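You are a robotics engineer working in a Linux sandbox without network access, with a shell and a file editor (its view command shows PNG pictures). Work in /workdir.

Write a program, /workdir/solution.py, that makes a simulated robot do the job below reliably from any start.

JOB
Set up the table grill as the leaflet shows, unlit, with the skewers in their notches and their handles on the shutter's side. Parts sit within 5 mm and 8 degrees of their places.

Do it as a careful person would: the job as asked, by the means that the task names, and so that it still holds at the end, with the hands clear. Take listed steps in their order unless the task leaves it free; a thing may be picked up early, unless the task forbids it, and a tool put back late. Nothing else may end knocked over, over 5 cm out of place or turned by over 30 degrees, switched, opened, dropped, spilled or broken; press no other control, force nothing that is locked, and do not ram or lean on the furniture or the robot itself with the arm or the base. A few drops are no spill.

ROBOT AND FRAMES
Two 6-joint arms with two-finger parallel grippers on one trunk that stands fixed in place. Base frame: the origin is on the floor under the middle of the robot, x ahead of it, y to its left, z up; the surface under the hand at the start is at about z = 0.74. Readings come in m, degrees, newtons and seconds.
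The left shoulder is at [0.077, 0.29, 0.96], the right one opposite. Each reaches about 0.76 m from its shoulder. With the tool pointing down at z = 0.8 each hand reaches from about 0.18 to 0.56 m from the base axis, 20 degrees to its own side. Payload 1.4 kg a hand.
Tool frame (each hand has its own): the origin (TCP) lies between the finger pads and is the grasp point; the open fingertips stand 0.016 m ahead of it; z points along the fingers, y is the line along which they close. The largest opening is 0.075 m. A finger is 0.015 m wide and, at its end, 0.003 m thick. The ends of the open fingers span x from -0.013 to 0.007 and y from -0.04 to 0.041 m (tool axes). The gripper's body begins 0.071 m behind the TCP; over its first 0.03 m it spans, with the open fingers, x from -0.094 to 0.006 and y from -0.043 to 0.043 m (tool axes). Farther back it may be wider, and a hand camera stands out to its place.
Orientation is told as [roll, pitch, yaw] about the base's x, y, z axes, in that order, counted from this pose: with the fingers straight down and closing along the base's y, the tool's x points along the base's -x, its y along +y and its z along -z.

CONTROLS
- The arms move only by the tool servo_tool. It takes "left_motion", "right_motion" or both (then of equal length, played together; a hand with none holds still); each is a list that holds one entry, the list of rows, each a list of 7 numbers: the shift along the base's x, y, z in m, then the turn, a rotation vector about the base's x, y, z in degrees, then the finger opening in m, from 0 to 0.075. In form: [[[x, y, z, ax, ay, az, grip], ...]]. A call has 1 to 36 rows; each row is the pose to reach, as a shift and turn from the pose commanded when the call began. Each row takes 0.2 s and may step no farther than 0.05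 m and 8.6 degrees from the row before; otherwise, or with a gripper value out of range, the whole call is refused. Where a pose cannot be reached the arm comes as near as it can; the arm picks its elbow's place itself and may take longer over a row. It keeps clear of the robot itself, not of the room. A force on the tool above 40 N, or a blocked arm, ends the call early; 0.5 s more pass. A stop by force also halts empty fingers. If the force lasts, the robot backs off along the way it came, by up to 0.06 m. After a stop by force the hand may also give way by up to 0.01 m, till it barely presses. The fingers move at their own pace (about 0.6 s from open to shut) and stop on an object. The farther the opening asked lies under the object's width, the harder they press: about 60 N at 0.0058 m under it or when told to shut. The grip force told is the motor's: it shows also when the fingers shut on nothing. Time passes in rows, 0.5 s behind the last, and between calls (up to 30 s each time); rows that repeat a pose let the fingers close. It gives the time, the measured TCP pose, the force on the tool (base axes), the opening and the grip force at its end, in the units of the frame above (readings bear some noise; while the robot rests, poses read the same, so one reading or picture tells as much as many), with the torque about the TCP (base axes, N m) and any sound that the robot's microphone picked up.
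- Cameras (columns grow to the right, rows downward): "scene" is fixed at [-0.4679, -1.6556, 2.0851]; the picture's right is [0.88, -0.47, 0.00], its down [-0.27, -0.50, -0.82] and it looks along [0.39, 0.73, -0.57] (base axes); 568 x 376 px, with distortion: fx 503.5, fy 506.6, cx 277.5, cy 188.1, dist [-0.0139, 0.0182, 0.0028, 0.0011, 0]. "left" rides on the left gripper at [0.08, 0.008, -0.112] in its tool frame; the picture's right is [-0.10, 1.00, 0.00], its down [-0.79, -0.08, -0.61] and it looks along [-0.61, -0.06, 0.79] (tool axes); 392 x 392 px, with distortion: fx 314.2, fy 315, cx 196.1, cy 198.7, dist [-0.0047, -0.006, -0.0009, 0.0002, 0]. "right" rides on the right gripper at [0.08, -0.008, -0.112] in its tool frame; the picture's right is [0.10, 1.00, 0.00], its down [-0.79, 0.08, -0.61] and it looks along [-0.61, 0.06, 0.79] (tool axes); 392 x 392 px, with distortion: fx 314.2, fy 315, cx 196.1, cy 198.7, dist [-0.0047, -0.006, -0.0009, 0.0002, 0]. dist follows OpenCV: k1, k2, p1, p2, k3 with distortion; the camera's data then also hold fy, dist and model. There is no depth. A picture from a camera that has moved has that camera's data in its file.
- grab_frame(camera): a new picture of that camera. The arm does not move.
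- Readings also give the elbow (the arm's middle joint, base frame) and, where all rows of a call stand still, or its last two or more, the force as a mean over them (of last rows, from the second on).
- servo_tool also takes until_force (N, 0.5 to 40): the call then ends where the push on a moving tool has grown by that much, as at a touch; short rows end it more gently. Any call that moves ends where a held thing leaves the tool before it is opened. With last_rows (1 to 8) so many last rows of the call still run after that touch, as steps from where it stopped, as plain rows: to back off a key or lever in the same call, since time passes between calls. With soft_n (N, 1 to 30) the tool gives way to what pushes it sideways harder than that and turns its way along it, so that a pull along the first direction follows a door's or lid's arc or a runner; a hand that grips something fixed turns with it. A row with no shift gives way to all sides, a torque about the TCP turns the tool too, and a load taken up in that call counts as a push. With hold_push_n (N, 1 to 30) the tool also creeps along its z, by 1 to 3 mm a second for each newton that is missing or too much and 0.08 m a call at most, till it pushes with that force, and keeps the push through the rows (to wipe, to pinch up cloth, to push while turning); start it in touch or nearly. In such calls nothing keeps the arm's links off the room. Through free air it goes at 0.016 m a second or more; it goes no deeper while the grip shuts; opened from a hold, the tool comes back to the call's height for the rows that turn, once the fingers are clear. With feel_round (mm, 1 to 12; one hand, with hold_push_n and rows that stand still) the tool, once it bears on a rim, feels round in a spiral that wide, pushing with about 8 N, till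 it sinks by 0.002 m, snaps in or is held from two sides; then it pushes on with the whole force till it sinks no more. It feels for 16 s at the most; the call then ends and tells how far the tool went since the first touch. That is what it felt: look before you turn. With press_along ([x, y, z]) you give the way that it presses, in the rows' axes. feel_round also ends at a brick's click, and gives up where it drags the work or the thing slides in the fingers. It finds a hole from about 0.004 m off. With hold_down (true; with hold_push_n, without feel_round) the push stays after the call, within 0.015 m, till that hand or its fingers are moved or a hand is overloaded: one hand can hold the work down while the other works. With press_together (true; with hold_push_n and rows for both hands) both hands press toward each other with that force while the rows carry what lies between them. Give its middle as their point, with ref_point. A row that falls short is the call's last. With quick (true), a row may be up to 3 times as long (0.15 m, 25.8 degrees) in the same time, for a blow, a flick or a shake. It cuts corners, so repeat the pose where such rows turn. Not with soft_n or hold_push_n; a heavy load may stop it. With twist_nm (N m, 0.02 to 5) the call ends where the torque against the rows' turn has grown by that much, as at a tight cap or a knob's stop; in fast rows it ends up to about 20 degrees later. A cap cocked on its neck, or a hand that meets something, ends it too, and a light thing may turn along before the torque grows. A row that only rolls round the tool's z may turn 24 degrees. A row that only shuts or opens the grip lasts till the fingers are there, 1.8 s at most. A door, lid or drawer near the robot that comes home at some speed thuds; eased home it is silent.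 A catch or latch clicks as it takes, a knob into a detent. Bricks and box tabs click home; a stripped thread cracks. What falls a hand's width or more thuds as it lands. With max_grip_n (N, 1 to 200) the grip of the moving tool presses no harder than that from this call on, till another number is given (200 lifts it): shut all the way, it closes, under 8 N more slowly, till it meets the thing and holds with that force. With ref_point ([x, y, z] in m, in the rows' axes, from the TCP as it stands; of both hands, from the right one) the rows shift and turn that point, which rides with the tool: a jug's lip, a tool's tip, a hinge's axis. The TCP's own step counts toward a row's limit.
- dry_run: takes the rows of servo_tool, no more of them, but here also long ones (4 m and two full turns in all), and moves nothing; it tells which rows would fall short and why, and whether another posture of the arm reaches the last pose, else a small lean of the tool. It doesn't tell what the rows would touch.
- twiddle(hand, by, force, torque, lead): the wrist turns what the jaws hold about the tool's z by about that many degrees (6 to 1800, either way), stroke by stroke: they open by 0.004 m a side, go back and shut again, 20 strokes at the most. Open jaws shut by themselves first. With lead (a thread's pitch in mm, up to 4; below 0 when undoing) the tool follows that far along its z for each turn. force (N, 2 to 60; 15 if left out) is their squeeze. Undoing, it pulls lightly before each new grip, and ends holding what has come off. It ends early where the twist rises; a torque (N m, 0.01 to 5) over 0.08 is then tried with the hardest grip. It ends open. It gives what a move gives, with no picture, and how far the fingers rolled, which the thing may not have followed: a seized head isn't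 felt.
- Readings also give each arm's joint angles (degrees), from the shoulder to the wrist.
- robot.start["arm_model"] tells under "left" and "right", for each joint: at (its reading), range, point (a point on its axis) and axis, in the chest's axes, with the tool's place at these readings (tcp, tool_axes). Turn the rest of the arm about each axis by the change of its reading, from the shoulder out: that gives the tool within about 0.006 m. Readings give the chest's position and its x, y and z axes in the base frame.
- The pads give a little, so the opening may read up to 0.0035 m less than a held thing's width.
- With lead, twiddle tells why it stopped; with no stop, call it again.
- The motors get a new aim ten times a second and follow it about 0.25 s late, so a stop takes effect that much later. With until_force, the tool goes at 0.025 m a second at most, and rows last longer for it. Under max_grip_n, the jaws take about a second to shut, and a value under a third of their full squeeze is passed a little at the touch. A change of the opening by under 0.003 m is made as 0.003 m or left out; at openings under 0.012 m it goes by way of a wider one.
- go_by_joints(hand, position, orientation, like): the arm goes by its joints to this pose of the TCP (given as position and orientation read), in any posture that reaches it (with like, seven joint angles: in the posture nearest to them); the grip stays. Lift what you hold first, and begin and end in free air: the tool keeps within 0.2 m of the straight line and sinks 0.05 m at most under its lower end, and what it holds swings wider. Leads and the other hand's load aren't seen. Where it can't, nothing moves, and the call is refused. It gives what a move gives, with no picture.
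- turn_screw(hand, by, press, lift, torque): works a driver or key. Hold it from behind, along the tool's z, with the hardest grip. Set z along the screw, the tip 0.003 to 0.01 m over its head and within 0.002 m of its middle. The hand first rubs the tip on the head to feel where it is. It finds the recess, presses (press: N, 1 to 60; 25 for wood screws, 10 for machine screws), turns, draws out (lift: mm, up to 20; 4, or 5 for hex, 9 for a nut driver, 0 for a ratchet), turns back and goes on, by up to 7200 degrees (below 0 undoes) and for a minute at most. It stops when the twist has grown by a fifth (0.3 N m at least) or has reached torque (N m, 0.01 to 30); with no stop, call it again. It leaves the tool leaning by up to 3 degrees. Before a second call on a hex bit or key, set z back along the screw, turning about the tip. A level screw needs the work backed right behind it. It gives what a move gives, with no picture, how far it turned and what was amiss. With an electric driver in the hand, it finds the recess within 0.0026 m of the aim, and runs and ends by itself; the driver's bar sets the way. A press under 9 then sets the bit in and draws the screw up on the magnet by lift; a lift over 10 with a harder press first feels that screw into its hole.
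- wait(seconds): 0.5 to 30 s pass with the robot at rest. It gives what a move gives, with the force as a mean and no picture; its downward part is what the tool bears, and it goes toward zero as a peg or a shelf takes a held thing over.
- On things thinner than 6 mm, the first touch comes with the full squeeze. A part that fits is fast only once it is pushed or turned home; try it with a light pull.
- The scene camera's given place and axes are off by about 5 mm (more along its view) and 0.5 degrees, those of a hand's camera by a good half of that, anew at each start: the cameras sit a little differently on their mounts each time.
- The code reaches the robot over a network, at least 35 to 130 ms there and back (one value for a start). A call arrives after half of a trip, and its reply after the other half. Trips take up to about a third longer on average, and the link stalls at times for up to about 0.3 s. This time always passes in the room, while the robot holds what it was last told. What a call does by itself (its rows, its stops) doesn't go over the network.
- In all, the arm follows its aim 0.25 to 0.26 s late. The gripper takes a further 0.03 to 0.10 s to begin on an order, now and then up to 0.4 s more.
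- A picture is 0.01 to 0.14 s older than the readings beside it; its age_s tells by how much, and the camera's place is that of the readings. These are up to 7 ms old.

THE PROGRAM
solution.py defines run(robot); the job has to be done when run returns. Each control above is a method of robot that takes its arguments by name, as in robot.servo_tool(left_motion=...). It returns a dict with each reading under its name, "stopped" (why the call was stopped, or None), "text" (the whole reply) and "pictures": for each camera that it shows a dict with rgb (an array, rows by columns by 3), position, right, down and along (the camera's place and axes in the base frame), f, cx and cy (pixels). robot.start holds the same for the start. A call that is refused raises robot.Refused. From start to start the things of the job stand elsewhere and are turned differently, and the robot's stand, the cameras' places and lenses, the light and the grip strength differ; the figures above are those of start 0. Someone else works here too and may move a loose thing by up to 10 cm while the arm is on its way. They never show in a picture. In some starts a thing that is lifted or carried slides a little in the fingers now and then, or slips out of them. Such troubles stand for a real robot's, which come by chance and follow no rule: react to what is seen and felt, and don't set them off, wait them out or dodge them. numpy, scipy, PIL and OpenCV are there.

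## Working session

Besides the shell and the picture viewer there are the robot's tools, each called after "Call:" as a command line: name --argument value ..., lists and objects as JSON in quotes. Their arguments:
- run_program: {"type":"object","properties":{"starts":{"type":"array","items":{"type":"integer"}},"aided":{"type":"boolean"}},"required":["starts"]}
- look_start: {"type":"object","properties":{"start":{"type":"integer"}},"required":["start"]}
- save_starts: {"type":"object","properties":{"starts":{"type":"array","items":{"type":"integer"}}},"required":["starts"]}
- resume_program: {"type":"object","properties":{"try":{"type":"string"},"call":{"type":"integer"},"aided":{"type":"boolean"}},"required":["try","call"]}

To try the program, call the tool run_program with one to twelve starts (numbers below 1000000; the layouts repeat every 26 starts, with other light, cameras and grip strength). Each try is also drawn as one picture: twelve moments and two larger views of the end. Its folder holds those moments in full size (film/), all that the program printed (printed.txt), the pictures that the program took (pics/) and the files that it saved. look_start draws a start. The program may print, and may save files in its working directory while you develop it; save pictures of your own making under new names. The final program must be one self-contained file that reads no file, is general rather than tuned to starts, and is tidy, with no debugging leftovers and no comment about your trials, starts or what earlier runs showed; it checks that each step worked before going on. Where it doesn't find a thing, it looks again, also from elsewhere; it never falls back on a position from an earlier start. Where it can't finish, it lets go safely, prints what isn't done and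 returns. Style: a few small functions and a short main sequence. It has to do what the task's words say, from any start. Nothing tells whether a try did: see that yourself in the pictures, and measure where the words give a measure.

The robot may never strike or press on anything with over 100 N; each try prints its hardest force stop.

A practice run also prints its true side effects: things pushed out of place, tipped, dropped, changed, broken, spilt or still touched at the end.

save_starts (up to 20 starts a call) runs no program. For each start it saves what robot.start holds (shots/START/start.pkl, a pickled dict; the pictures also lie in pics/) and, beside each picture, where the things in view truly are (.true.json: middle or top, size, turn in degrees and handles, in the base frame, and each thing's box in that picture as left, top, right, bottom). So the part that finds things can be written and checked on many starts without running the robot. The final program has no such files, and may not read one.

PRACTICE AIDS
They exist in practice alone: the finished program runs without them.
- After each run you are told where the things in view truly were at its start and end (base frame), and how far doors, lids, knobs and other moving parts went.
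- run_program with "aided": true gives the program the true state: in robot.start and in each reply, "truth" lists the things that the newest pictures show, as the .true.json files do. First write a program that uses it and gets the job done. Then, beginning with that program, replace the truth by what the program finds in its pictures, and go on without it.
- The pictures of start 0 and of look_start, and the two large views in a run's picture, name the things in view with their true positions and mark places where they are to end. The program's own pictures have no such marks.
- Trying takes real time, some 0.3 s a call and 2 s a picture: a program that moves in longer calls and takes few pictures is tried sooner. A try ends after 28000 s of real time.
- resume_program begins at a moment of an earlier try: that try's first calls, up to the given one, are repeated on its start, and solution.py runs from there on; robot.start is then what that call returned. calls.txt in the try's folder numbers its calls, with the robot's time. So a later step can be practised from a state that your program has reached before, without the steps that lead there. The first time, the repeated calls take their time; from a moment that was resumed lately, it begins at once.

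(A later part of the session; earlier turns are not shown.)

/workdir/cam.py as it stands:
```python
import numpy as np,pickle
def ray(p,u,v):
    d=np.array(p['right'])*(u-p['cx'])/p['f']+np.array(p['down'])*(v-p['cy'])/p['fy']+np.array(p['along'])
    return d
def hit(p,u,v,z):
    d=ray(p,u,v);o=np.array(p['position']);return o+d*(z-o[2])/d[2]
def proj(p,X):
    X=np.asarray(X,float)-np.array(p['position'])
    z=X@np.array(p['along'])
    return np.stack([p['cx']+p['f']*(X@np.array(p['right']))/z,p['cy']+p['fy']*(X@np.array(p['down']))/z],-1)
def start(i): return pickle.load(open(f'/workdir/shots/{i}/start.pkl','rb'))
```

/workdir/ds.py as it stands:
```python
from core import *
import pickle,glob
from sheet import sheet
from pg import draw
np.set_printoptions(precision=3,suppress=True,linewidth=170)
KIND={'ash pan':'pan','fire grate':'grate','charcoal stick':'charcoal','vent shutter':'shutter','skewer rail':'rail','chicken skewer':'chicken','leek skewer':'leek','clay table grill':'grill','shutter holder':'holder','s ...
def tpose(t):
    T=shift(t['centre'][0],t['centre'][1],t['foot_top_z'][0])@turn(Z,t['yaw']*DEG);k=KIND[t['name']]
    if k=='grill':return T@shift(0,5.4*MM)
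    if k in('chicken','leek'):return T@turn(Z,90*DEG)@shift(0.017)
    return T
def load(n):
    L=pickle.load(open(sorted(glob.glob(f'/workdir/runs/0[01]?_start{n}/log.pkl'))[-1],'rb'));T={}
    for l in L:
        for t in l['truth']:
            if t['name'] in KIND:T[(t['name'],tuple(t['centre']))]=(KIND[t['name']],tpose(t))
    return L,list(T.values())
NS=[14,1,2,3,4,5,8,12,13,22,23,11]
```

```bash
cd /workdir; cat src/i_slide.py src/j_main.py; cat rk1.py rk2.py; cat x_dbg.py x_main.py
```

```text
# ---------------------------------------------------------------- making room by sliding the grill

# Where the grill's walls may be pinched: along the front and at the ends.
PINCHES = shift(*np.array([(-80, 0, 80, -122, 122), (-58, -58, -58, 0, 0), [91] * 5]) * MM) @ turn(Z, np.r_[0, 0, 0, 90, 90] * DEG)
PINCH_OPENING = 32 * MM
FOOTING = 90 * MM  # how far from its middle the grill's weight rests, which tells how it turns as it is dragged


def hardship(bench, part, pose=None, grill=None, limit=35):
    """How hard a part would be to take if the other parts were gone, and if it or the grill stood at another pose."""
    trial = copy(bench)
    trial.things = [thing for thing in bench.things if thing.kind not in GRIPS]
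    trial.grill = bench.grill if grill is None else SimpleNamespace(pose=grill)
    picks = [pick_stop(trial, arm, part, part.pose if pose is None else pose) for arm in bench.arms]
    return np.clip(cheapest([[(pick,)] for pick in picks], limit)[0], 3, limit)


def slides(bench):
    """The free slides that leave the grill near its site: each an arm, its grasp, and the poses that the grill passes."""
    others = [(thing.shape, thing.pose) for thing in bench.things if thing.carrier is not bench.grill]
    flip, tilt = combinations((0, np.pi), np.array((0, 10, 20, 30, 40)) * DEG)
    for pinch, heading, length in itertools.product(PINCHES, np.linspace(0, -np.pi, 7), (0.026, 0.041)):
        x, y = length * np.cos(heading), length * np.sin(heading)
        move = np.array([x, y, 0, 0, 0, (pinch[X, 3] * y - pinch[Y, 3] * x) / FOOTING ** 2])
        path = bench.grill.pose @ twist(np.linspace(0 * move, move, 5))
        total = untwist(inv(bench.site) @ path[-1])
        if norm(total[:2]) > 0.043 or abs(total[5]) > 22 * DEG or elbow_room(bench.grill.shape, path[1:], others).min() < 6 * MM:
            continue
        for arm, grasp in itertools.product(bench.arms, pinch @ turn(Z, flip) @ turn(Y, -tilt) @ DOWN @ shift(*-PAD)):
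            way = path[0] @ grasp @ shift(z=-np.array([0, 0.02, BACK]))
            if arm.slack(np.vstack([way, path @ grasp])).min() > 4 * DEG and hand_room(
                    way, PINCH_OPENING, bench.obstacles(arm)).min() > 4 * MM:
                yield arm, grasp, path
                break


def slide(bench, arm, grasp, path):
    grill, lag = bench.grill, np.zeros(3)
    arm.set_grip(PINCH_OPENING)
    bench.go(arm, arm.joints_for(grill.pose @ grasp @ shift(z=-BACK)))
    if not bench.check_grill(arm.look()) or max(arm.move(grill.pose @ grasp @ shift(z=-back)) for back in (0.015, 0)) > 8 * MM:
        raise Trouble('the fingers did not get round the wall of the grill')
    arm.set_grip(0, max_grip_n=200)
    start = (grill.pose @ grasp - arm.pose)[:3, 3]
    for _ in range(7):
        arm.move(shift(*lag - start) @ path[-1] @ grasp, pace=0.15, touch=True)
        short = ((path[-1] @ grasp - arm.pose)[:3, 3] - start) * (1, 1, 0)
        lag += short * min(1, 0.011 / norm(short))
        log('  slide short', short * 1000)
        if norm(short) < 3 * MM:
            break
    grill.put(shift(*-short) @ path[-1], LYING * (1, 1, 0.3, 0.3, 0.3, 1))
    arm.move(arm.pose)
    arm.set_grip(PINCH_OPENING)
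    arm.move(arm.pose @ shift(z=-BACK))
    bench.find_grill()


def make_room(bench, parts):
    """Slides the grill a little if it bars the way to some of the parts."""
    def total(parts, grill):
        return sum(max(hardship(bench, part, grill=grill), 5) for part in parts)
    grill = bench.grill.pose
    parts = [part for part in parts if box_distance(apply(inv(grill), part.middle[None]), bench.grill.shape.bounds[None]) < 0.13]
    barred = [part for part in parts if hardship(bench, part) > total([part], shift(x=9)) + 6]
    log('barred', len(barred))
    for choice in sorted(slides(bench), key=lambda choice: total(barred, choice[2][-1]))[:3] if barred else ():
        log('  after', s6(inv(grill) @ choice[2][-1]), total(parts, choice[2][-1]), total(parts, grill))
        if total(parts, choice[2][-1]) < total(parts, grill) - 5:
            return slide(bench, *choice)


# ---------------------------------------------------------------- raking in what lies out of reach

RAKE_TIP = shift(-0.13)  # a rail's pose, seen from the lower edge of its far end
RUN_UP = 22 * MM
SWIRL = 22 * MM  # how far from its middle a push turns a part as much as it shifts it


def apart(shape, poses, goal):
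    """How far a part's ends are from where they are at the goal."""
    ends = np.outer((-0.35, 0.35), shape.size * (1, 0, 0))
    return norm(apply(poses, ends) - apply(goal, ends), axis=-1).mean(-1)


def easy_pose(bench, part):
    """The nearest pose to which a part can slide and in which it is easy to take."""
    moves = RNG.normal(size=(1500, 6)) * six((100, 100, 0), (0, 0, 45))
    poses = shift(*moves[:, :3].T) @ part.pose @ turn(Z, moves[:, 5])
    obstacles = bench.obstacles(bench.arms[0], part)
    for pose in poses[np.argsort(apart(part.shape, poses, part.pose))]:
        if elbow_room(part.shape, between(part.pose, pose, 0.02, 15 * DEG), obstacles).min() > 3 * MM and hardship(
                bench, part, pose, limit=6) < 6:
            return pose
    raise Trouble('the %s cannot be raked anywhere' % part.kind)


def pushes(bench, part, goal):
    """The pushes that bring a part nearest to the goal: where each ends, its way from the start, and the part's pose then."""
    (low, high), side = part.shape.bounds[X], part.shape.size[Y] / 2
    spots = [(low, 0, 0), (high, 0, np.pi)] + [(x, sign * side, -sign * np.pi / 2) for sign in (-1, 1)
                                               for x in np.array((-0.6, -0.3, -0.12, 0, 0.12, 0.3, 0.6)) * high]
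    spot, slant, length = combinations(range(len(spots)), (-0.4, 0, 0.4), (0.015, 0.03, 0.05))
    x, y, heading = np.array(spots)[spot].T + np.outer((0, 0, 1), slant)
    ways, lever = np.c_[np.cos(heading), np.sin(heading), 0 * x], x * np.sin(heading) - y * np.cos(heading)
    travel = length / (1 + (lever / SWIRL) ** 2)
    poses = part.pose @ twist(np.c_[ways * travel[:, None], 0 * x, 0 * x, travel * lever / SWIRL ** 2])
    costs = apart(part.shape, poses, goal) / (10 * MM) + abs(slant) + NEVER * (
        elbow_room(part.shape, poses, bench.obstacles(bench.arms[0], part)) < 0)
    best = np.argsort(costs)[:12]
    ends = apply(part.pose, np.c_[x, y, 0 * x + 5 * MM] + ways * length[:, None])
    return ends[best], (ways @ part.pose[:3, :3].T * (length + RUN_UP)[:, None])[best], poses[best], costs[best] - costs.min()


def rake_stop(bench, arm, rail, push):
    """Ways to make one of the pushes with the tip of a rail."""
    ends, strokes, _, costs = push
    which, swing, slope, flip = combinations(range(len(ends)), np.arange(-60, 61, 15), np.arange(35, 76, 8), (0, np.pi))
    heading = np.arctan2(*(ends[which] - arm.foot.base[:3, 3])[:, 1::-1].T) + swing * DEG
    poses = shift(*ends[which].T) @ turn(Z, heading) @ turn(Y, slope * DEG) @ RAKE_TIP @ turn(Z, flip)
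    obstacles = [(shape, pose) for shape, pose in bench.obstacles(arm, rail) if shape.size[Z] > 0.05 or shape is SHAPES['platter']]
    room = np.min([elbow_room(rail.shape, shift(*-share * strokes[which].T) @ poses, obstacles) for share in (0, 0.5, 1)], 0)
    costs = costs[which] + ((slope - 55) / 20) ** 2 + NEVER * (room < 6 * MM)
    return load_stop(bench, arm, rail, poses[0], poses, -strokes[which], 0 * costs, costs)


def rake(bench, part):
    """Draws a part to where it can be taken, with the tip of a rail."""
    def plan():
        picks = [pick_stop(bench, arm, rail, rail.pose) for rail in bench.things for arm in bench.arms
                 if rail.kind == 'rail' and not rail.carrier]
        return cheapest([[(pick, rake_stop(bench, pick.arm, pick.part, push))] for pick in picks])[1:]
    goal = easy_pose(bench, part)
    push = pushes(bench, part, goal)
    pick, end, grip = pick_up(bench, plan)
    log('RAKE', part.kind, s6(part.pose), 'goal', s6(goal), pick.arm.side, pick.least[grip], end.least[grip], s6(inv(pick.part.pose) @ pick.arm.pose))
    for _ in range(12):
        stroke(bench, pick.arm, part, goal)
        if hardship(bench, part) < 8:
            break
        goal = easy_pose(bench, part)
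    empty_hands(bench)


def stroke(bench, arm, part, goal):
    """One push with the rake, and a look at where the part has got to."""
    def plan():
        _, (stop,), _ = cheapest([[(rake_stop(bench, arm, arm.held, push),)]])
        tool, back, _ = stop.best(0)
        return shift(*back) @ tool, tool, stop.costs[0].argmin() * len(push[0]) // stop.costs.size
    push, over = pushes(bench, part, goal), shift(z=0.04)
    bench.go(arm, arm.joints_for(over @ plan()[0]))
    look_with_load(bench, arm.look())
    start, end, which = plan()
    bench.go(arm, arm.joints_for(over @ start))
    arm.move(start)
    arm.move(end, pace=0.15)
    arm.move(over @ shift(*0.2 * (start - end)[:3, 3]) @ end)
    part.put(push[2][which], LYING)
    log('  pushed', (end - start)[:3, 3] * 1000, 'to', s6(part.pose))
    shot = bench.look_at(arm, part, (0.2, 0.35))
    bench.check_grill(shot)
    found = [pose for _, pose, _ in detect([shot], bench.site, [part.kind] * 4, bench.screens())]
    part.put(min(found, key=lambda pose: apart(part.shape, pose, part.pose)), LYING)
    find_again(bench, shot, part, LYING / 8)


# ---------------------------------------------------------------- the job

def pending(bench):
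    return [(kind, place) for kind, place in STEPS
            if not any(seated(part, [(kind, place)]) for part in bench.things if part.kind == kind)]


def bring_within_reach(bench, kinds):
    parts = [thing for thing in bench.things if thing.kind in kinds and not thing.carrier]
    make_room(bench, parts)
    for part in parts:
        if part.kind in ROUND and hardship(bench, part) > 13:
            rake(bench, part)


def advance(bench, steps):
    """Carries one part to the place of the first of these steps, or to where it can be gripped better."""
    kind, place = steps[0]
    parts = [part for part in bench.things if part.kind == kind and not seated(part)]
    astray = [part for part in parts if part.carrier is bench.grill]
    if not parts:
        raise Trouble('no %s was found' % kind)
    if kind != 'shutter' and [kind for kind, _ in steps].count('rail') == 2:
        bring_within_reach(bench, ('rail', *ROUND) if kind in ('charcoal', 'rail') else [kind])
    for part in astray:
        part.corrections += 1
    pick, end, grip = pick_up(bench, lambda: plan_carry(bench, astray or parts, bench.grill.pose @ place))
    put(bench, pick.arm, end.pose[None], end.least[grip] + 9)
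    if seated(pick.part):
        inspect(bench, pick.arm, pick.part)
    log('PLACED', kind, s6(inv(end.pose) @ pick.part.pose), seated(pick.part))


def back_off(bench):
    """Takes the hands up and out of whatever they have met, and notes what has slipped out of them."""
    for arm in bench.arms:
        if arm.held:
            arm.note(arm.robot.wait(seconds=1.5))
            if arm.width < 2.5 * MM:
                bench.things.remove(arm.held)
                arm.held = None
        if arm.grip == 0 and not arm.held:
            arm.set_grip(arm.width + 8 * MM)
        if arm.pose[Z, 3] < TABLE + 0.13:
            arm.move(lifted(arm.pose, arm.held.pose) if arm.held else arm.pose @ shift(z=-0.04))


def empty_hands(bench):
    for arm in bench.arms:
        if arm.held:
            put(bench, arm, np.vstack([free_spots(bench, arm.held, 60), arm.held.origin[None]]))
        if hand_room(arm.pose[None], OPEN, bench.obstacles(arm))[0] < 5 * MM:
            bench.go(arm, PARKED)
        arm.set_grip(OPEN)


def take_stock(bench):
    """Frees the hands and finds everything afresh."""
    back_off(bench)
    bench.find_grill()
    empty_hands(bench)
    for part in [part for part in bench.things if part.carrier is bench.grill and not seated(part)]:
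        with suppress(Trouble):
            inspect(bench, bench.nearest_arm(part), part)
    bench.find_things()


def finish(bench):
    """Lets go of everything and takes the hands clear."""
    with suppress(*SETBACKS):
        back_off(bench)
        empty_hands(bench)
    for arm in sorted(bench.arms, key=lambda arm: -norm(arm.joints - PARKED)):
        with suppress(*SETBACKS):
            if arm.held:
                bench.go(arm, arm.joints_for(shift(z=0.04) @ arm.held.origin @ inv(arm.held.pose) @ arm.pose))
                arm.send(np.eye(4), shift(z=np.arange(-1, -11, -1) * 5 * MM), until_force=15)
        with suppress(*SETBACKS):
            arm.held = None
            arm.set_grip(max(arm.grip, arm.width + 8 * MM))
            bench.go(arm, PARKED)


def run(robot):
    bench, tries, in_doubt = Bench(robot), Counter(), True
    while pending(bench) and tries[len(pending(bench))] < 8:
        tries[len(pending(bench))] += 1
        try:
            if in_doubt:
                take_stock(bench)
            advance(bench, pending(bench))
            in_doubt = False
        except SETBACKS as trouble:
            print('Setback:', trouble)
            in_doubt = True
    finish(bench)
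    print('Not in place: ' + ', '.join(kind for kind, _ in pending(bench)) if pending(bench) else 'The grill is set up.')
import sys
exec(open('/workdir/far.py').read().split("if __name__=='__main__':\n  for n in range")[0])
def log(*a):
    if a[0] in('RAKE','  pushed','barred'):print('  ',*a,flush=True)
def detect(shots,site,wanted,screens):return [(0,D.part.pose,1)]
_rake=rake
def rake(b,p):D.part=p;_rake(b,p)
for n in map(int,sys.argv[1:]):
    out=[];b=bench(n);b.things=[t for t in b.things if t.kind not in('pan','grate','shutter')];t=time.time()
    try:bring_within_reach(b,('rail',*ROUND))
    except Trouble as e:print(e)
    print(n,out,time.time()-t)
import sys
exec(open('/workdir/far.py').read().split("if __name__=='__main__':\n  for n in range")[0])
def log(*a):pass
n,kind=int(sys.argv[1]),sys.argv[2]
b=bench(n);b.things=[t for t in b.things if t.kind not in('pan','grate','shutter')]
part=max((t for t in b.things if t.kind==kind),key=lambda t:t.middle[0]);t=time.time()
goal=easy_pose(b,part);print(s6(part.pose),s6(goal),time.time()-t)
push=pushes(b,part,goal);print(push[0][:3]*1000,push[1][:3]*1000,push[3])
rail=[t for t in b.things if t.kind=='rail'][0];G=grips('rail')
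for arm in b.arms:
    st=rake_stop(b,arm,rail,push);print(arm.side,'free columns',(st.costs[0]<NEVER).sum(),st.costs.shape)
    cols=np.flatnonzero(st.costs[0]<NEVER)
    rows,cc=combinations(range(len(G.costs)),cols[::5])
    tools,ap,op,_=st.ways(rows,cc);ok=(arm.slack(tools)>0)&(arm.slack(shift(*ap.T)@tools)>0)
    ok[ok]=hand_room(tools[ok],op[ok],st.obstacles)>0
    for x in sorted(set(G.spots[:,0,3].round(3))):
        if x<0:continue
        print(x,[(int(r%40//20),int(r%20*5-40),int(ok[rows==r].sum())) for r in np.flatnonzero(G.spots[:,0,3].round(3)==x) if ok[rows==r].any()])
# ---- debugging harness (not part of the final program)
import pickle,time,os,traceback,sys
from PIL import Image,ImageDraw
np.set_printoptions(precision=1,suppress=True,linewidth=200)
KIND={'ash pan':'pan','fire grate':'grate','charcoal stick':'charcoal','vent shutter':'shutter','skewer rail':'rail','chicken skewer':'chicken','leek skewer':'leek','clay table grill':'grill','shutter holder':'holder','skewer platter':'platter'}
class D: n=0;truth=[];bench=None;t0=time.time();c0=time.process_time();f=None;last=None;rec=[]
def log(*a):
    D.f=D.f or open('log.txt','w');print('[%d]'%D.n,*a,file=D.f,flush=True)
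class Spy:
    def __init__(s,r):s.r=r;s.start=r.start;s.Refused=r.Refused
    def __getattr__(s,k):
        def f(**a):
            r=getattr(s.r,k)(**a);D.n+=1;D.last=r
            D.rec.append((a,{q:v for q,v in r.items() if q not in('pictures','text')}))
            if k=='grab_frame':
                D.truth=r.get('truth',[])
                for t in D.truth:
                    if KIND.get(t['name'])=='grill':D.G=shift(*t['centre'])@turn(Z,t['yaw']*DEG)@shift(0,5.45*MM,-.05)
            if r.get('stopped'):log('STOPPED',r['stopped'])
            for l in r.get('text','').split('\n'):
                if any(w in l for w in('sound','thud','click','heard')):log('TEXT',l[:200])
            return r
        return f
D.G=None
def s6(T):v=untwist(T)/six(1,1);return '(%.1f %.1f %.1f|%.1f %.1f %.1f)'%tuple(v)
def overlay(shot,thing):
    if not hasattr(shot,'im'):shot.im=Image.fromarray(shot.picture['rgb']).resize((784,784),Image.BICUBIC);shot.n=D.n
    b=D.bench;s=shot.sight(thing,[b.grill]+b.things if b and b.grill else []);px=project(shot.picture,apply(s.pose,s.points))
    d=ImageDraw.Draw(shot.im)
    for u,v in px*2+0.5:d.rectangle((u-.5,v-.5,u+.5,v+.5),fill=(0,255,0) if thing.kind!='grill' else (255,0,255))
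    os.makedirs('ov',exist_ok=True);shot.im.save('ov/%03d.jpg'%shot.n,quality=88)
    return len(px)
def true_of(th):
    """the nearest true thing of that kind: its middle in the true grill's frame, and its record"""
    b=D.bench
    if D.G is None or not b.grill:return None
    m=apply(inv(b.grill.pose),th.middle[None])[0]
    tr=[(apply(inv(D.G),np.array([t['centre']]))[0],t) for t in D.truth if KIND.get(t['name'])==th.kind]
    return min(tr,key=lambda p:norm(p[0]-m)) if tr else None
def err(th):
    t=true_of(th)
    if t is None:return ''
    if th.kind=='grill':return (th.pose-D.G)[:3,3]*1000
    return '%s tilt %d'%((apply(inv(D.bench.grill.pose),th.middle[None])[0]-t[0])*1000,t[1]['tilt'])
def off_place(p,t):
    k=KIND[t['name']];d,pl=min(((p-apply(pl,SHAPES[k].middle[None])[0],pl) for kk,pl in STEPS if kk==k),key=lambda d:norm(d[0]))
    if k=='grate':d=d+pl[:3,3]*(1.5/57.5,0,0)
    return d*1000,(t['yaw']-np.arctan2(D.G[Y,X],D.G[X,X])/DEG+90)%180-90,t['tilt']
def truly(th):
    t=true_of(th)
    return '' if t is None else 'TRUE %s yaw %.0f tilt %.0f'%off_place(*t)
_fit=fit
def fit(*a):
    r=_fit(*a);D.shares.append(r[2]);return r
D.shares=[]
_locate=Shot.locate
def locate(shot,thing,others=(),least=0.5,*a,**k):
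    before=inv(shot.eye)@thing.pose;D.shares=[]
    share=_locate(shot,thing,others,least,*a,**k)
    if thing.kind!='hand':
        n=overlay(shot,thing);after=inv(shot.eye)@thing.pose
        log('  loc',shot.arm.side[0],thing.kind,'/'.join('%.2f'%s+'*'*int(s==share and len(D.shares)>1) for s in D.shares),n,'moved',s6(inv(before)@after),'vs truth',err(thing))
    return share
Shot.locate=locate
_fwl=fit_with_leeway
def fit_with_leeway(sights,*a):
    D.shares=[];D.sights=sights;return _fwl(sights,*a)
_inspect=inspect
def inspect(bench,arm,part):
    try:_inspect(bench,arm,part)
    finally:
        for s in D.sights:
            if s.shape is part.shape:overlay(s.view,part)
        log('  inspected',part.kind,'/'.join('%.2f'%s for s in D.shares),'err',err(part),truly(part))
_let_go=let_go
def let_go(bench,arm,place,opening,rise):
    part=arm.held;log('  before release',truly(part))
    if D.G is not None and part.kind=='charcoal':
        arm.set_grip(opening);arm.robot.grab_frame(camera=arm.side);log('  opened',truly(part))
    return _let_go(bench,arm,place,opening,rise)
def verdict(robot):
    """true offsets of what shows at the end"""
    seen={}
    for c in('scene','left','right'):
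        robot.grab_frame(camera=c)
        for t in D.truth:seen[t['name'],tuple(t['centre'])]=t
    out=[]
    for t in seen.values():
        if KIND.get(t['name']) in dict(STEPS):
            d,yaw,tilt=off_place(apply(inv(D.G),np.array([t['centre']]))[0],t);log('END',KIND[t['name']],d,'yaw %.0f tilt %.0f'%(yaw,tilt))
            out.append('%s %.1f'%(KIND[t['name']][:4],norm(d))+(' %d/%d'%(yaw,tilt) if max(abs(yaw),tilt)>4 else ''))
    print(len(out),'seen;',', '.join(sorted(o for o in out if float(o.split()[1])>3 or '/' in o)))
def traced(owner,name,after=None):
    f=getattr(owner,name) if owner else globals()[name]
    def g(*a,**k):
        t=time.process_time()
        try:r=f(*a,**k)
        except Trouble as e:
            if not getattr(e,'told',0):log('TROUBLE in',name,':',e);e.told=1
            raise
        if after:after(r,time.process_time()-t,*a,**k)
        return r
    if owner:setattr(owner,name,g)
    else:globals()[name]=g
traced(Arm,'move',lambda r,t,arm,*a,**k:log('  move miss(base)',(arm.pose-a[-1])[:3,3]*1000,'rot',untwist(inv(a[-1])@arm.pose)[3:]/DEG,'F',arm.force))
traced(Arm,'set_grip',lambda r,t,arm,w,**k:log('  grip %.1f -> %.1f'%(w*1000,arm.width*1000)))
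traced(Bench,'go',lambda r,t,b,arm,j:log('  go',arm.side[0],j/DEG,'miss',(arm.joints-j)/DEG,'%.1fs'%t))
traced(None,'cheapest',lambda r,t,*a,**k:log('  cheapest %.1f %.1fs'%(r[0],t)))
traced(Bench,'find_things',lambda r,t,b:log('things',Counter(t.kind for t in b.things),'%.0fs'%t))
_init=Bench.__init__
def init(b,robot):D.bench=b;_init(b,robot)
Bench.__init__=init
def checkpoint(extra=None):
    b=D.bench;rs=[a.robot for a in b.arms]
    for a in b.arms:a.robot=None
    ids={id(o):i for i,o in enumerate(b.arms+[b.grill]+b.things)}
    def fr(f):return (f.slots,f.base,ids.get(id(f.carrier)))
    st=dict(site=b.site,n=D.n,v=BELIEF.values,s=BELIEF.spread,rng=RNG.bit_generator.state,extra=extra,things=[(t.kind,fr(t)) for t in [b.grill]+b.things],
        arms=[dict(camera=fr(a.camera),held=ids.get(id(a.held)),**{k:getattr(a,k) for k in('joints','grip','width','reading','lens')}) for a in b.arms])
    os.makedirs('ck',exist_ok=True);pickle.dump(st,open('ck/%d.pkl'%D.n,'wb'))
    for a,r in zip(b.arms,rs):a.robot=r
    log('CHECKPOINT',extra,'cpu %.0f wall %.0f'%(time.process_time()-D.c0,time.time()-D.t0))
def restore(st,robot):
    b=Bench.__new__(Bench);D.bench=b;D.n=st['n']
    if robot is not None:robot.start=dict(robot.start,pictures={s:a['lens'] for s,a in zip(('left','right'),st['arms'])})
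    b.arms=[Arm(robot,s) for s in('left','right')];b.failed_grips=[];b.site=st.get('site')
    T=[Thing(k,np.eye(4),LYING) for k,_ in st['things']];b.grill,b.things=T[0],T[1:];objs=b.arms+T
    def fr(f,v):f.slots,f.base,f.carrier=v[0],v[1],None if v[2] is None else objs[v[2]]
    for t,(_,v) in zip(T,st['things']):fr(t,v)
    for a,s in zip(b.arms,st['arms']):
        fr(a.camera,s['camera']);a.held=None if s['held'] is None else objs[s['held']]
        for k in('joints','grip','width','reading','lens'):setattr(a,k,s[k])
    BELIEF.values,BELIEF.spread=st['v'],st['s'];RNG.bit_generator.state=st['rng']
    return b
_run,_advance=run,advance
def advance(bench,steps):
    checkpoint(len(steps));D.carries=getattr(D,'carries',0)+1;_advance(bench,steps)
_print=print
def print(*a,**k):
    if a and a[0]=='Setback:':
        e=a[1];log('FAILED',e);_print(D.n,str(e)[:60])
        if not isinstance(e,Trouble):log(traceback.format_exc())
        D.noway=getattr(D,'noway',0)+('no way to handle' in str(e))
        if D.noway>=2:raise KeyError('gave up')
    else:_print(*a,**k)
def run(robot):
    robot=Spy(robot)
    try:
        try:_run(robot)
        except KeyError as e:
            if 'gave up' not in str(e):raise
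            finish(D.bench)
        print('left',len(pending(D.bench)),'carries',D.carries)
        if D.G is not None:verdict(robot)
    except Exception:
        log(traceback.format_exc());print(traceback.format_exc().splitlines()[-1])
    pickle.dump(D.rec,open('rec.pkl','wb'))
```

```bash
cd /workdir; cat drawlay.py; cat far.py; cat t16.py; cat t16s.py
```

```text
from ds import *
import sys
from PIL import Image,ImageDraw
LAY=pickle.load(open('layouts.pkl','rb'))
ns=list(map(int,sys.argv[1:]));S=420;W=420;H=330
im=Image.new('RGB',(W*3,H*((len(ns)+2)//3)),'white');d=ImageDraw.Draw(im)
COL=dict(grill='brown',pan='gray',grate='black',charcoal='blue',rail='purple',chicken='red',leek='green',holder='orange',shutter='orange',platter='cyan',leaflet='pink')
for i,n in enumerate(ns):
    ox,oy=W*(i%3),H*(i//3)
    def px(p):return (ox+(0.58-p[1])*S,oy+(0.88-p[0])*S)
    L,leaf=LAY[n];G=[p for k,p in L if k=='grill'][0]
    for k,p in L+[('leaflet',G@shift(*leaf))]:
        f=apply(p,SHAPES[k].foot)[[0,1,3,2]];d.polygon([px(q) for q in f],outline=COL[k])
        if k in SKEWERS:q=px(apply(p,np.array([[-.09,0,0]]))[0]);d.ellipse((q[0]-2,q[1]-2,q[0]+2,q[1]+2),fill=COL[k])
    for s in(1,-1):
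        for r in(.5,.6):
            d.line([px((0.06+r*np.cos(a),s*.3+r*np.sin(a))) for a in np.linspace(-1.2,1.2,30) if -.42<s*.3+r*np.sin(a)<.58],fill=(200,200,200))
    d.text((ox+3,oy+3),str(n),fill='black');d.rectangle((ox,oy,ox+W,oy+H),outline='black')
im.save('view/a.png')
# the cheapest pick of every part, with all loose parts but the fixed ones taken away
import sys
exec(open('/workdir/t16.py').read().split("if __name__")[0])
def bench(n):
    global R
    os.chdir('/workdir');R=Fake(n);BELIEF.__init__();T,leaf=layout(n);b=Bench(Spy(R));os.chdir('/tmp/fake')
    for k,p in T:
        t=Thing(k,p,LYING)
        if k=='grill':b.grill=t
        else:b.things.append(t)
    b.site=b.grill.pose;b.things.append(Thing('leaflet',b.grill.pose@shift(*leaf)@turn(X,-30*DEG),LYING))
    return b
ORDER=['shutter','pan','grate','charcoal','rail','chicken','leek']
if __name__=='__main__':
  for n in range(26):
    b=bench(n);all_=b.things;out=[]
    for part in all_:
        if part.kind not in ORDER:continue
        b.things=[t for t in all_ if t is part or t.kind not in ORDER or (ORDER.index(t.kind)>ORDER.index(part.kind) and part.kind!='chicken')]
        try:c=cheapest([[(pick_stop(b,a,part,part.pose),)] for a in b.arms])[0]
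        except Trouble:c=np.inf
        if c>6:
            m=part.middle;a=min(b.arms,key=lambda a:norm(m-a.foot.base[:3,3]));d=(m-a.foot.base[:3,3])[:2]
            out.append('%s %.1f r%.3f a%d'%(part.kind,c,norm(d),(np.arctan2(part.pose[Y,X],part.pose[X,X])-np.arctan2(d[1],d[0]))/DEG%180))
    print(n,'%.2f'%b.grill.pose[0,3],' | '.join(out),flush=True)
# offline run with a perfect robot and the true layout
import sys,os,time
os.makedirs('/tmp/fake',exist_ok=True)
exec(open('/workdir/core.py').read());exec(open('/workdir/x_dbg.py').read())
import core,t14,ds
from cam import start
class Fake:
    class Refused(Exception):pass
    def __init__(s,n):
        s.start=start(n);s.r={k:v for k,v in s.start.items()};s.width=0.01
    def grab_frame(s,camera):
        a=next(a for a in D.bench.arms if a.side==camera);c=a.reading@a.camera.base
        return dict(pictures={camera:dict(s.start['pictures'][camera],position=c[:3,3],right=c[:3,0],down=c[:3,1],along=c[:3,2])})
    def servo_tool(s,**k):
        for side in('left','right'):
            if side+'_motion' in k:
                rows=np.array(k[side+'_motion'][0]);d=np.diff(np.vstack([0*rows[0],rows]),axis=0)
                assert len(rows)<=36 and norm(d[:,:3],axis=1).max()<=.05
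                R=Rotation.from_rotvec(np.vstack([[0,0,0],rows[:,3:6]]),degrees=True);assert (R[1:]*R[:-1].inv()).magnitude().max()<8.6*DEG
                s.r[side+'_position']=s.r[side+'_position']+rows[-1,:3]
                s.r[side+'_orientation']=(R[-1]*Rotation.from_euler('xyz',s.r[side+'_orientation'],degrees=True)).as_euler('xyz',degrees=True)
                s.r[side+'_gripper_width']=max(rows[-1,6],s.width)
        return dict(s.r,stopped=None)
Shot.locate=lambda *a,**k:1.0
fit_with_leeway=lambda s,sp,l:(setattr(D,'sights',[]),(np.zeros(6),sp,1.0,0))[1]
_take=take
def take(bench,pick,grip):
    R.width=grips(pick.part.kind)[2][grip];out.append('%s %s%.1f'%(pick.part.kind[:3],pick.arm.side[0],pick.least[grip]));_take(bench,pick,grip)
_ch=cheapest
def cheapest(plans,*a):
    r=_ch(plans,*a);D.cost=r[0];return r
_pc=plan_carry
def plan_carry(*a):
    r=_pc(*a);out.append('|%.1f'%D.cost);return r
def layout(n):
    return pickle.load(open('/workdir/layouts.pkl','rb'))[n]
if __name__=='__main__':
  for n in map(int,sys.argv[1:]):
    os.chdir('/workdir');R=Fake(n);BELIEF.__init__();T,leaf=layout(n);b=Bench(Spy(R));out=[];t0=time.time();os.chdir('/tmp/fake')
    for k,p in T:
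        t=Thing(k,p,LYING)
        if k=='grill':b.grill=t
        else:b.things.append(t)
    b.site=b.grill.pose;b.things.append(Thing('leaflet',b.grill.pose@shift(*leaf)@turn(X,-30*DEG),LYING))
    for _ in range(24):
        if not pending(b):break
        kind,place=pending(b)[0]
        try:advance(b,pending(b))
        except Trouble as e:
            part=next((a.held for a in b.arms if a.held),None) or [t for t in b.things if t.kind==kind and not seated(t)][0]
            out.append('[%s %.2f %.2f]'%(e,*part.middle[:2]));part.put(place,LYING,b.grill)
            for a in b.arms:a.held=None
    import resource;print(n,round(time.time()-t0),'%dMB'%(resource.getrusage(0).ru_maxrss/1000),' '.join(out),flush=True)
import sys,re
for l in sys.stdin:
    if not re.match(r'\d+ \d+ ',l):print(l.rstrip()[:200]);continue
    p=l.split('|');print(p[0],len(p)-1,' '.join('|'+q.strip() for q in p[1:] if float(q.split()[0])>6 or '[' in q))
```

```bash
cd /workdir; python drawlay.py 16 23 8 11 15 24
```

```text
(no output)
```

View /workdir/view/a.png

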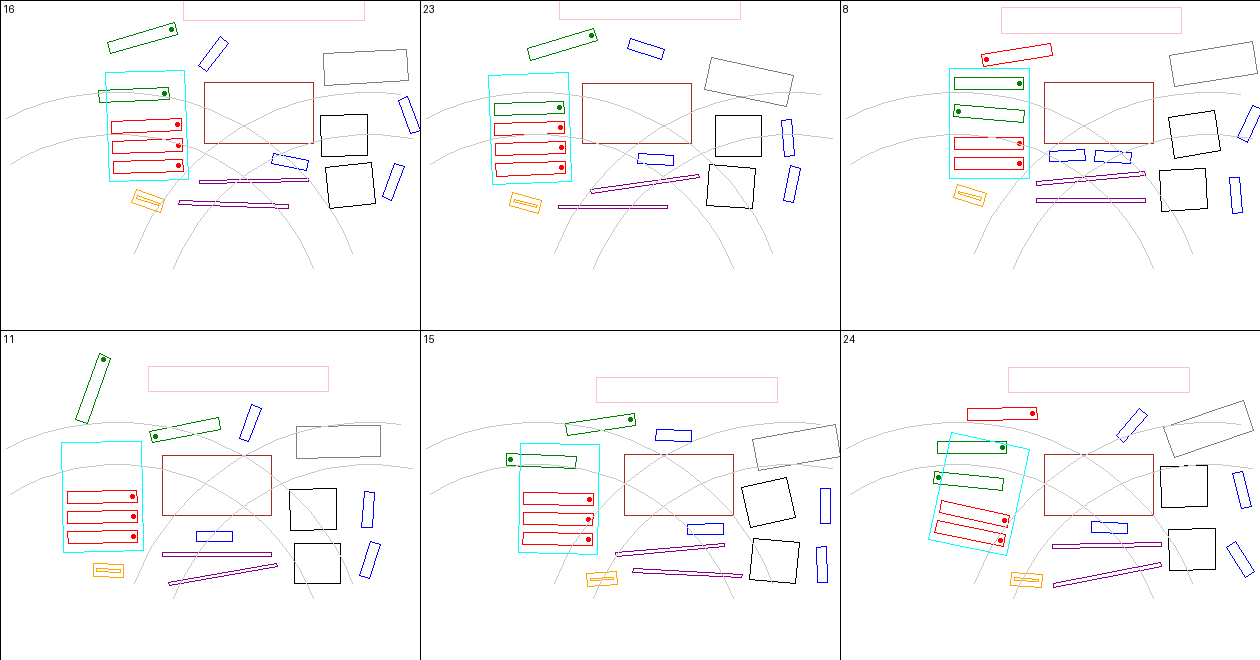

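```bash
cd /workdir; ls runs | tail -30 | tr '\n' ' '; echo; ls runs/* | grep -E "_(8|60|34|86)$|^(8|60|34)$|start_?(8|60)$" | head; ls runs/$(ls runs | tail -1); cat lg.py
```

```text
019_start43 019_start44 019_start45 019_start46 019_start47 019_start50 019_start51 020_start13 020_start16 020_start17 021_start17 021_start9 022_start52 022_start53 022_start55 022_start57 022_start60 022_start61 022_start63 022_start65 022_start67 022_start69 022_start74 022_start76 023_start79 023_start81 023_start83 023_start87 023_start89 023_start91 
calls.txt
ck
film
film.png
log.txt
ov
pics
printed.txt
rec.pkl
solution.py
import sys,glob,re
run=glob.glob('/workdir/runs/%03d_start%s'%(int(sys.argv[1]),sys.argv[2]))[0]
for l in open(run+'/log.txt'):
    m=re.match(r'\[(\d+)\]',l)
    if m and any(int(a.split('-')[0])<=int(m[1])<=int(a.split('-')[-1]) for a in sys.argv[3:]) and 'TEXT stopped' not in l:
        l=re.sub(r' +',' ',l.rstrip());l=re.sub(r' rot \[.*?\]','',l).replace('vs truth','T').replace('miss(base) ','').replace('[ ','[')
        print(l[:150])
```

```bash
cd /workdir; cat runs/022_start60/printed.txt; grep -E "cheapest|PLACED" runs/022_start60/log.txt | tail -22; cat ed.py
```

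```text
128 stopped in row 4 (right hand): the held thing left the tool;
527 the leek does not go into its place
697 no way to handle the chicken
730 no way to handle the chicken
left 1 carries 22
14 seen; char 10.5, char 3.1, char 3.3, chic 227.7 -83/0, leek 3.7
[613]   cheapest 0.0 0.0s
[624] PLACED chicken (-0.0 0.0 -0.0|-0.0 -0.0 0.0) False
[624]   cheapest 0.9 0.1s
[624]   cheapest 0.9 0.0s
[634]   cheapest 0.2 0.1s
[636]   cheapest 0.7 0.0s
[649] PLACED chicken (-1.7 0.8 -0.0|2.6 -0.5 0.2) True
[649]   cheapest inf 0.2s
[649]   cheapest 6.9 0.4s
[649]   cheapest 16.0 3.2s
[659]   cheapest 0.3 0.0s
[660]   cheapest 0.6 0.0s
[673] PLACED leek (0.1 -0.0 -0.0|-0.0 -0.0 0.0) False
[673]   cheapest 2.2 0.8s
[673]   cheapest 2.2 0.0s
[683]   cheapest 0.0 0.1s
[685]   cheapest 0.0 0.1s
[697] PLACED leek (-1.6 0.7 -0.3|1.3 -0.1 -0.1) True
[697]   cheapest inf 0.0s
[697] TROUBLE in cheapest : no way to handle the chicken
[730]   cheapest inf 0.0s
[730] TROUBLE in cheapest : no way to handle the chicken
def sub(f,*pairs):
    f=f if f.startswith('x_') or f.startswith('t') else 'src/'+f
    s=open(f).read()
    for a,b in zip(pairs[::2],pairs[1::2]):
        assert s.count(a)==1,(f,a,s.count(a));s=s.replace(a,b)
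    open(f,'w').write(s)
def cut(f,a,b,new):
    f=f if f.startswith('x_') or f.startswith('t') else 'src/'+f
    s=open(f).read();assert s.count(a)==1,(f,a,s.count(a));i=s.index(a);j=s.index(b,i+1) if b else len(s)
    open(f,'w').write(s[:i]+new+s[j:])
```

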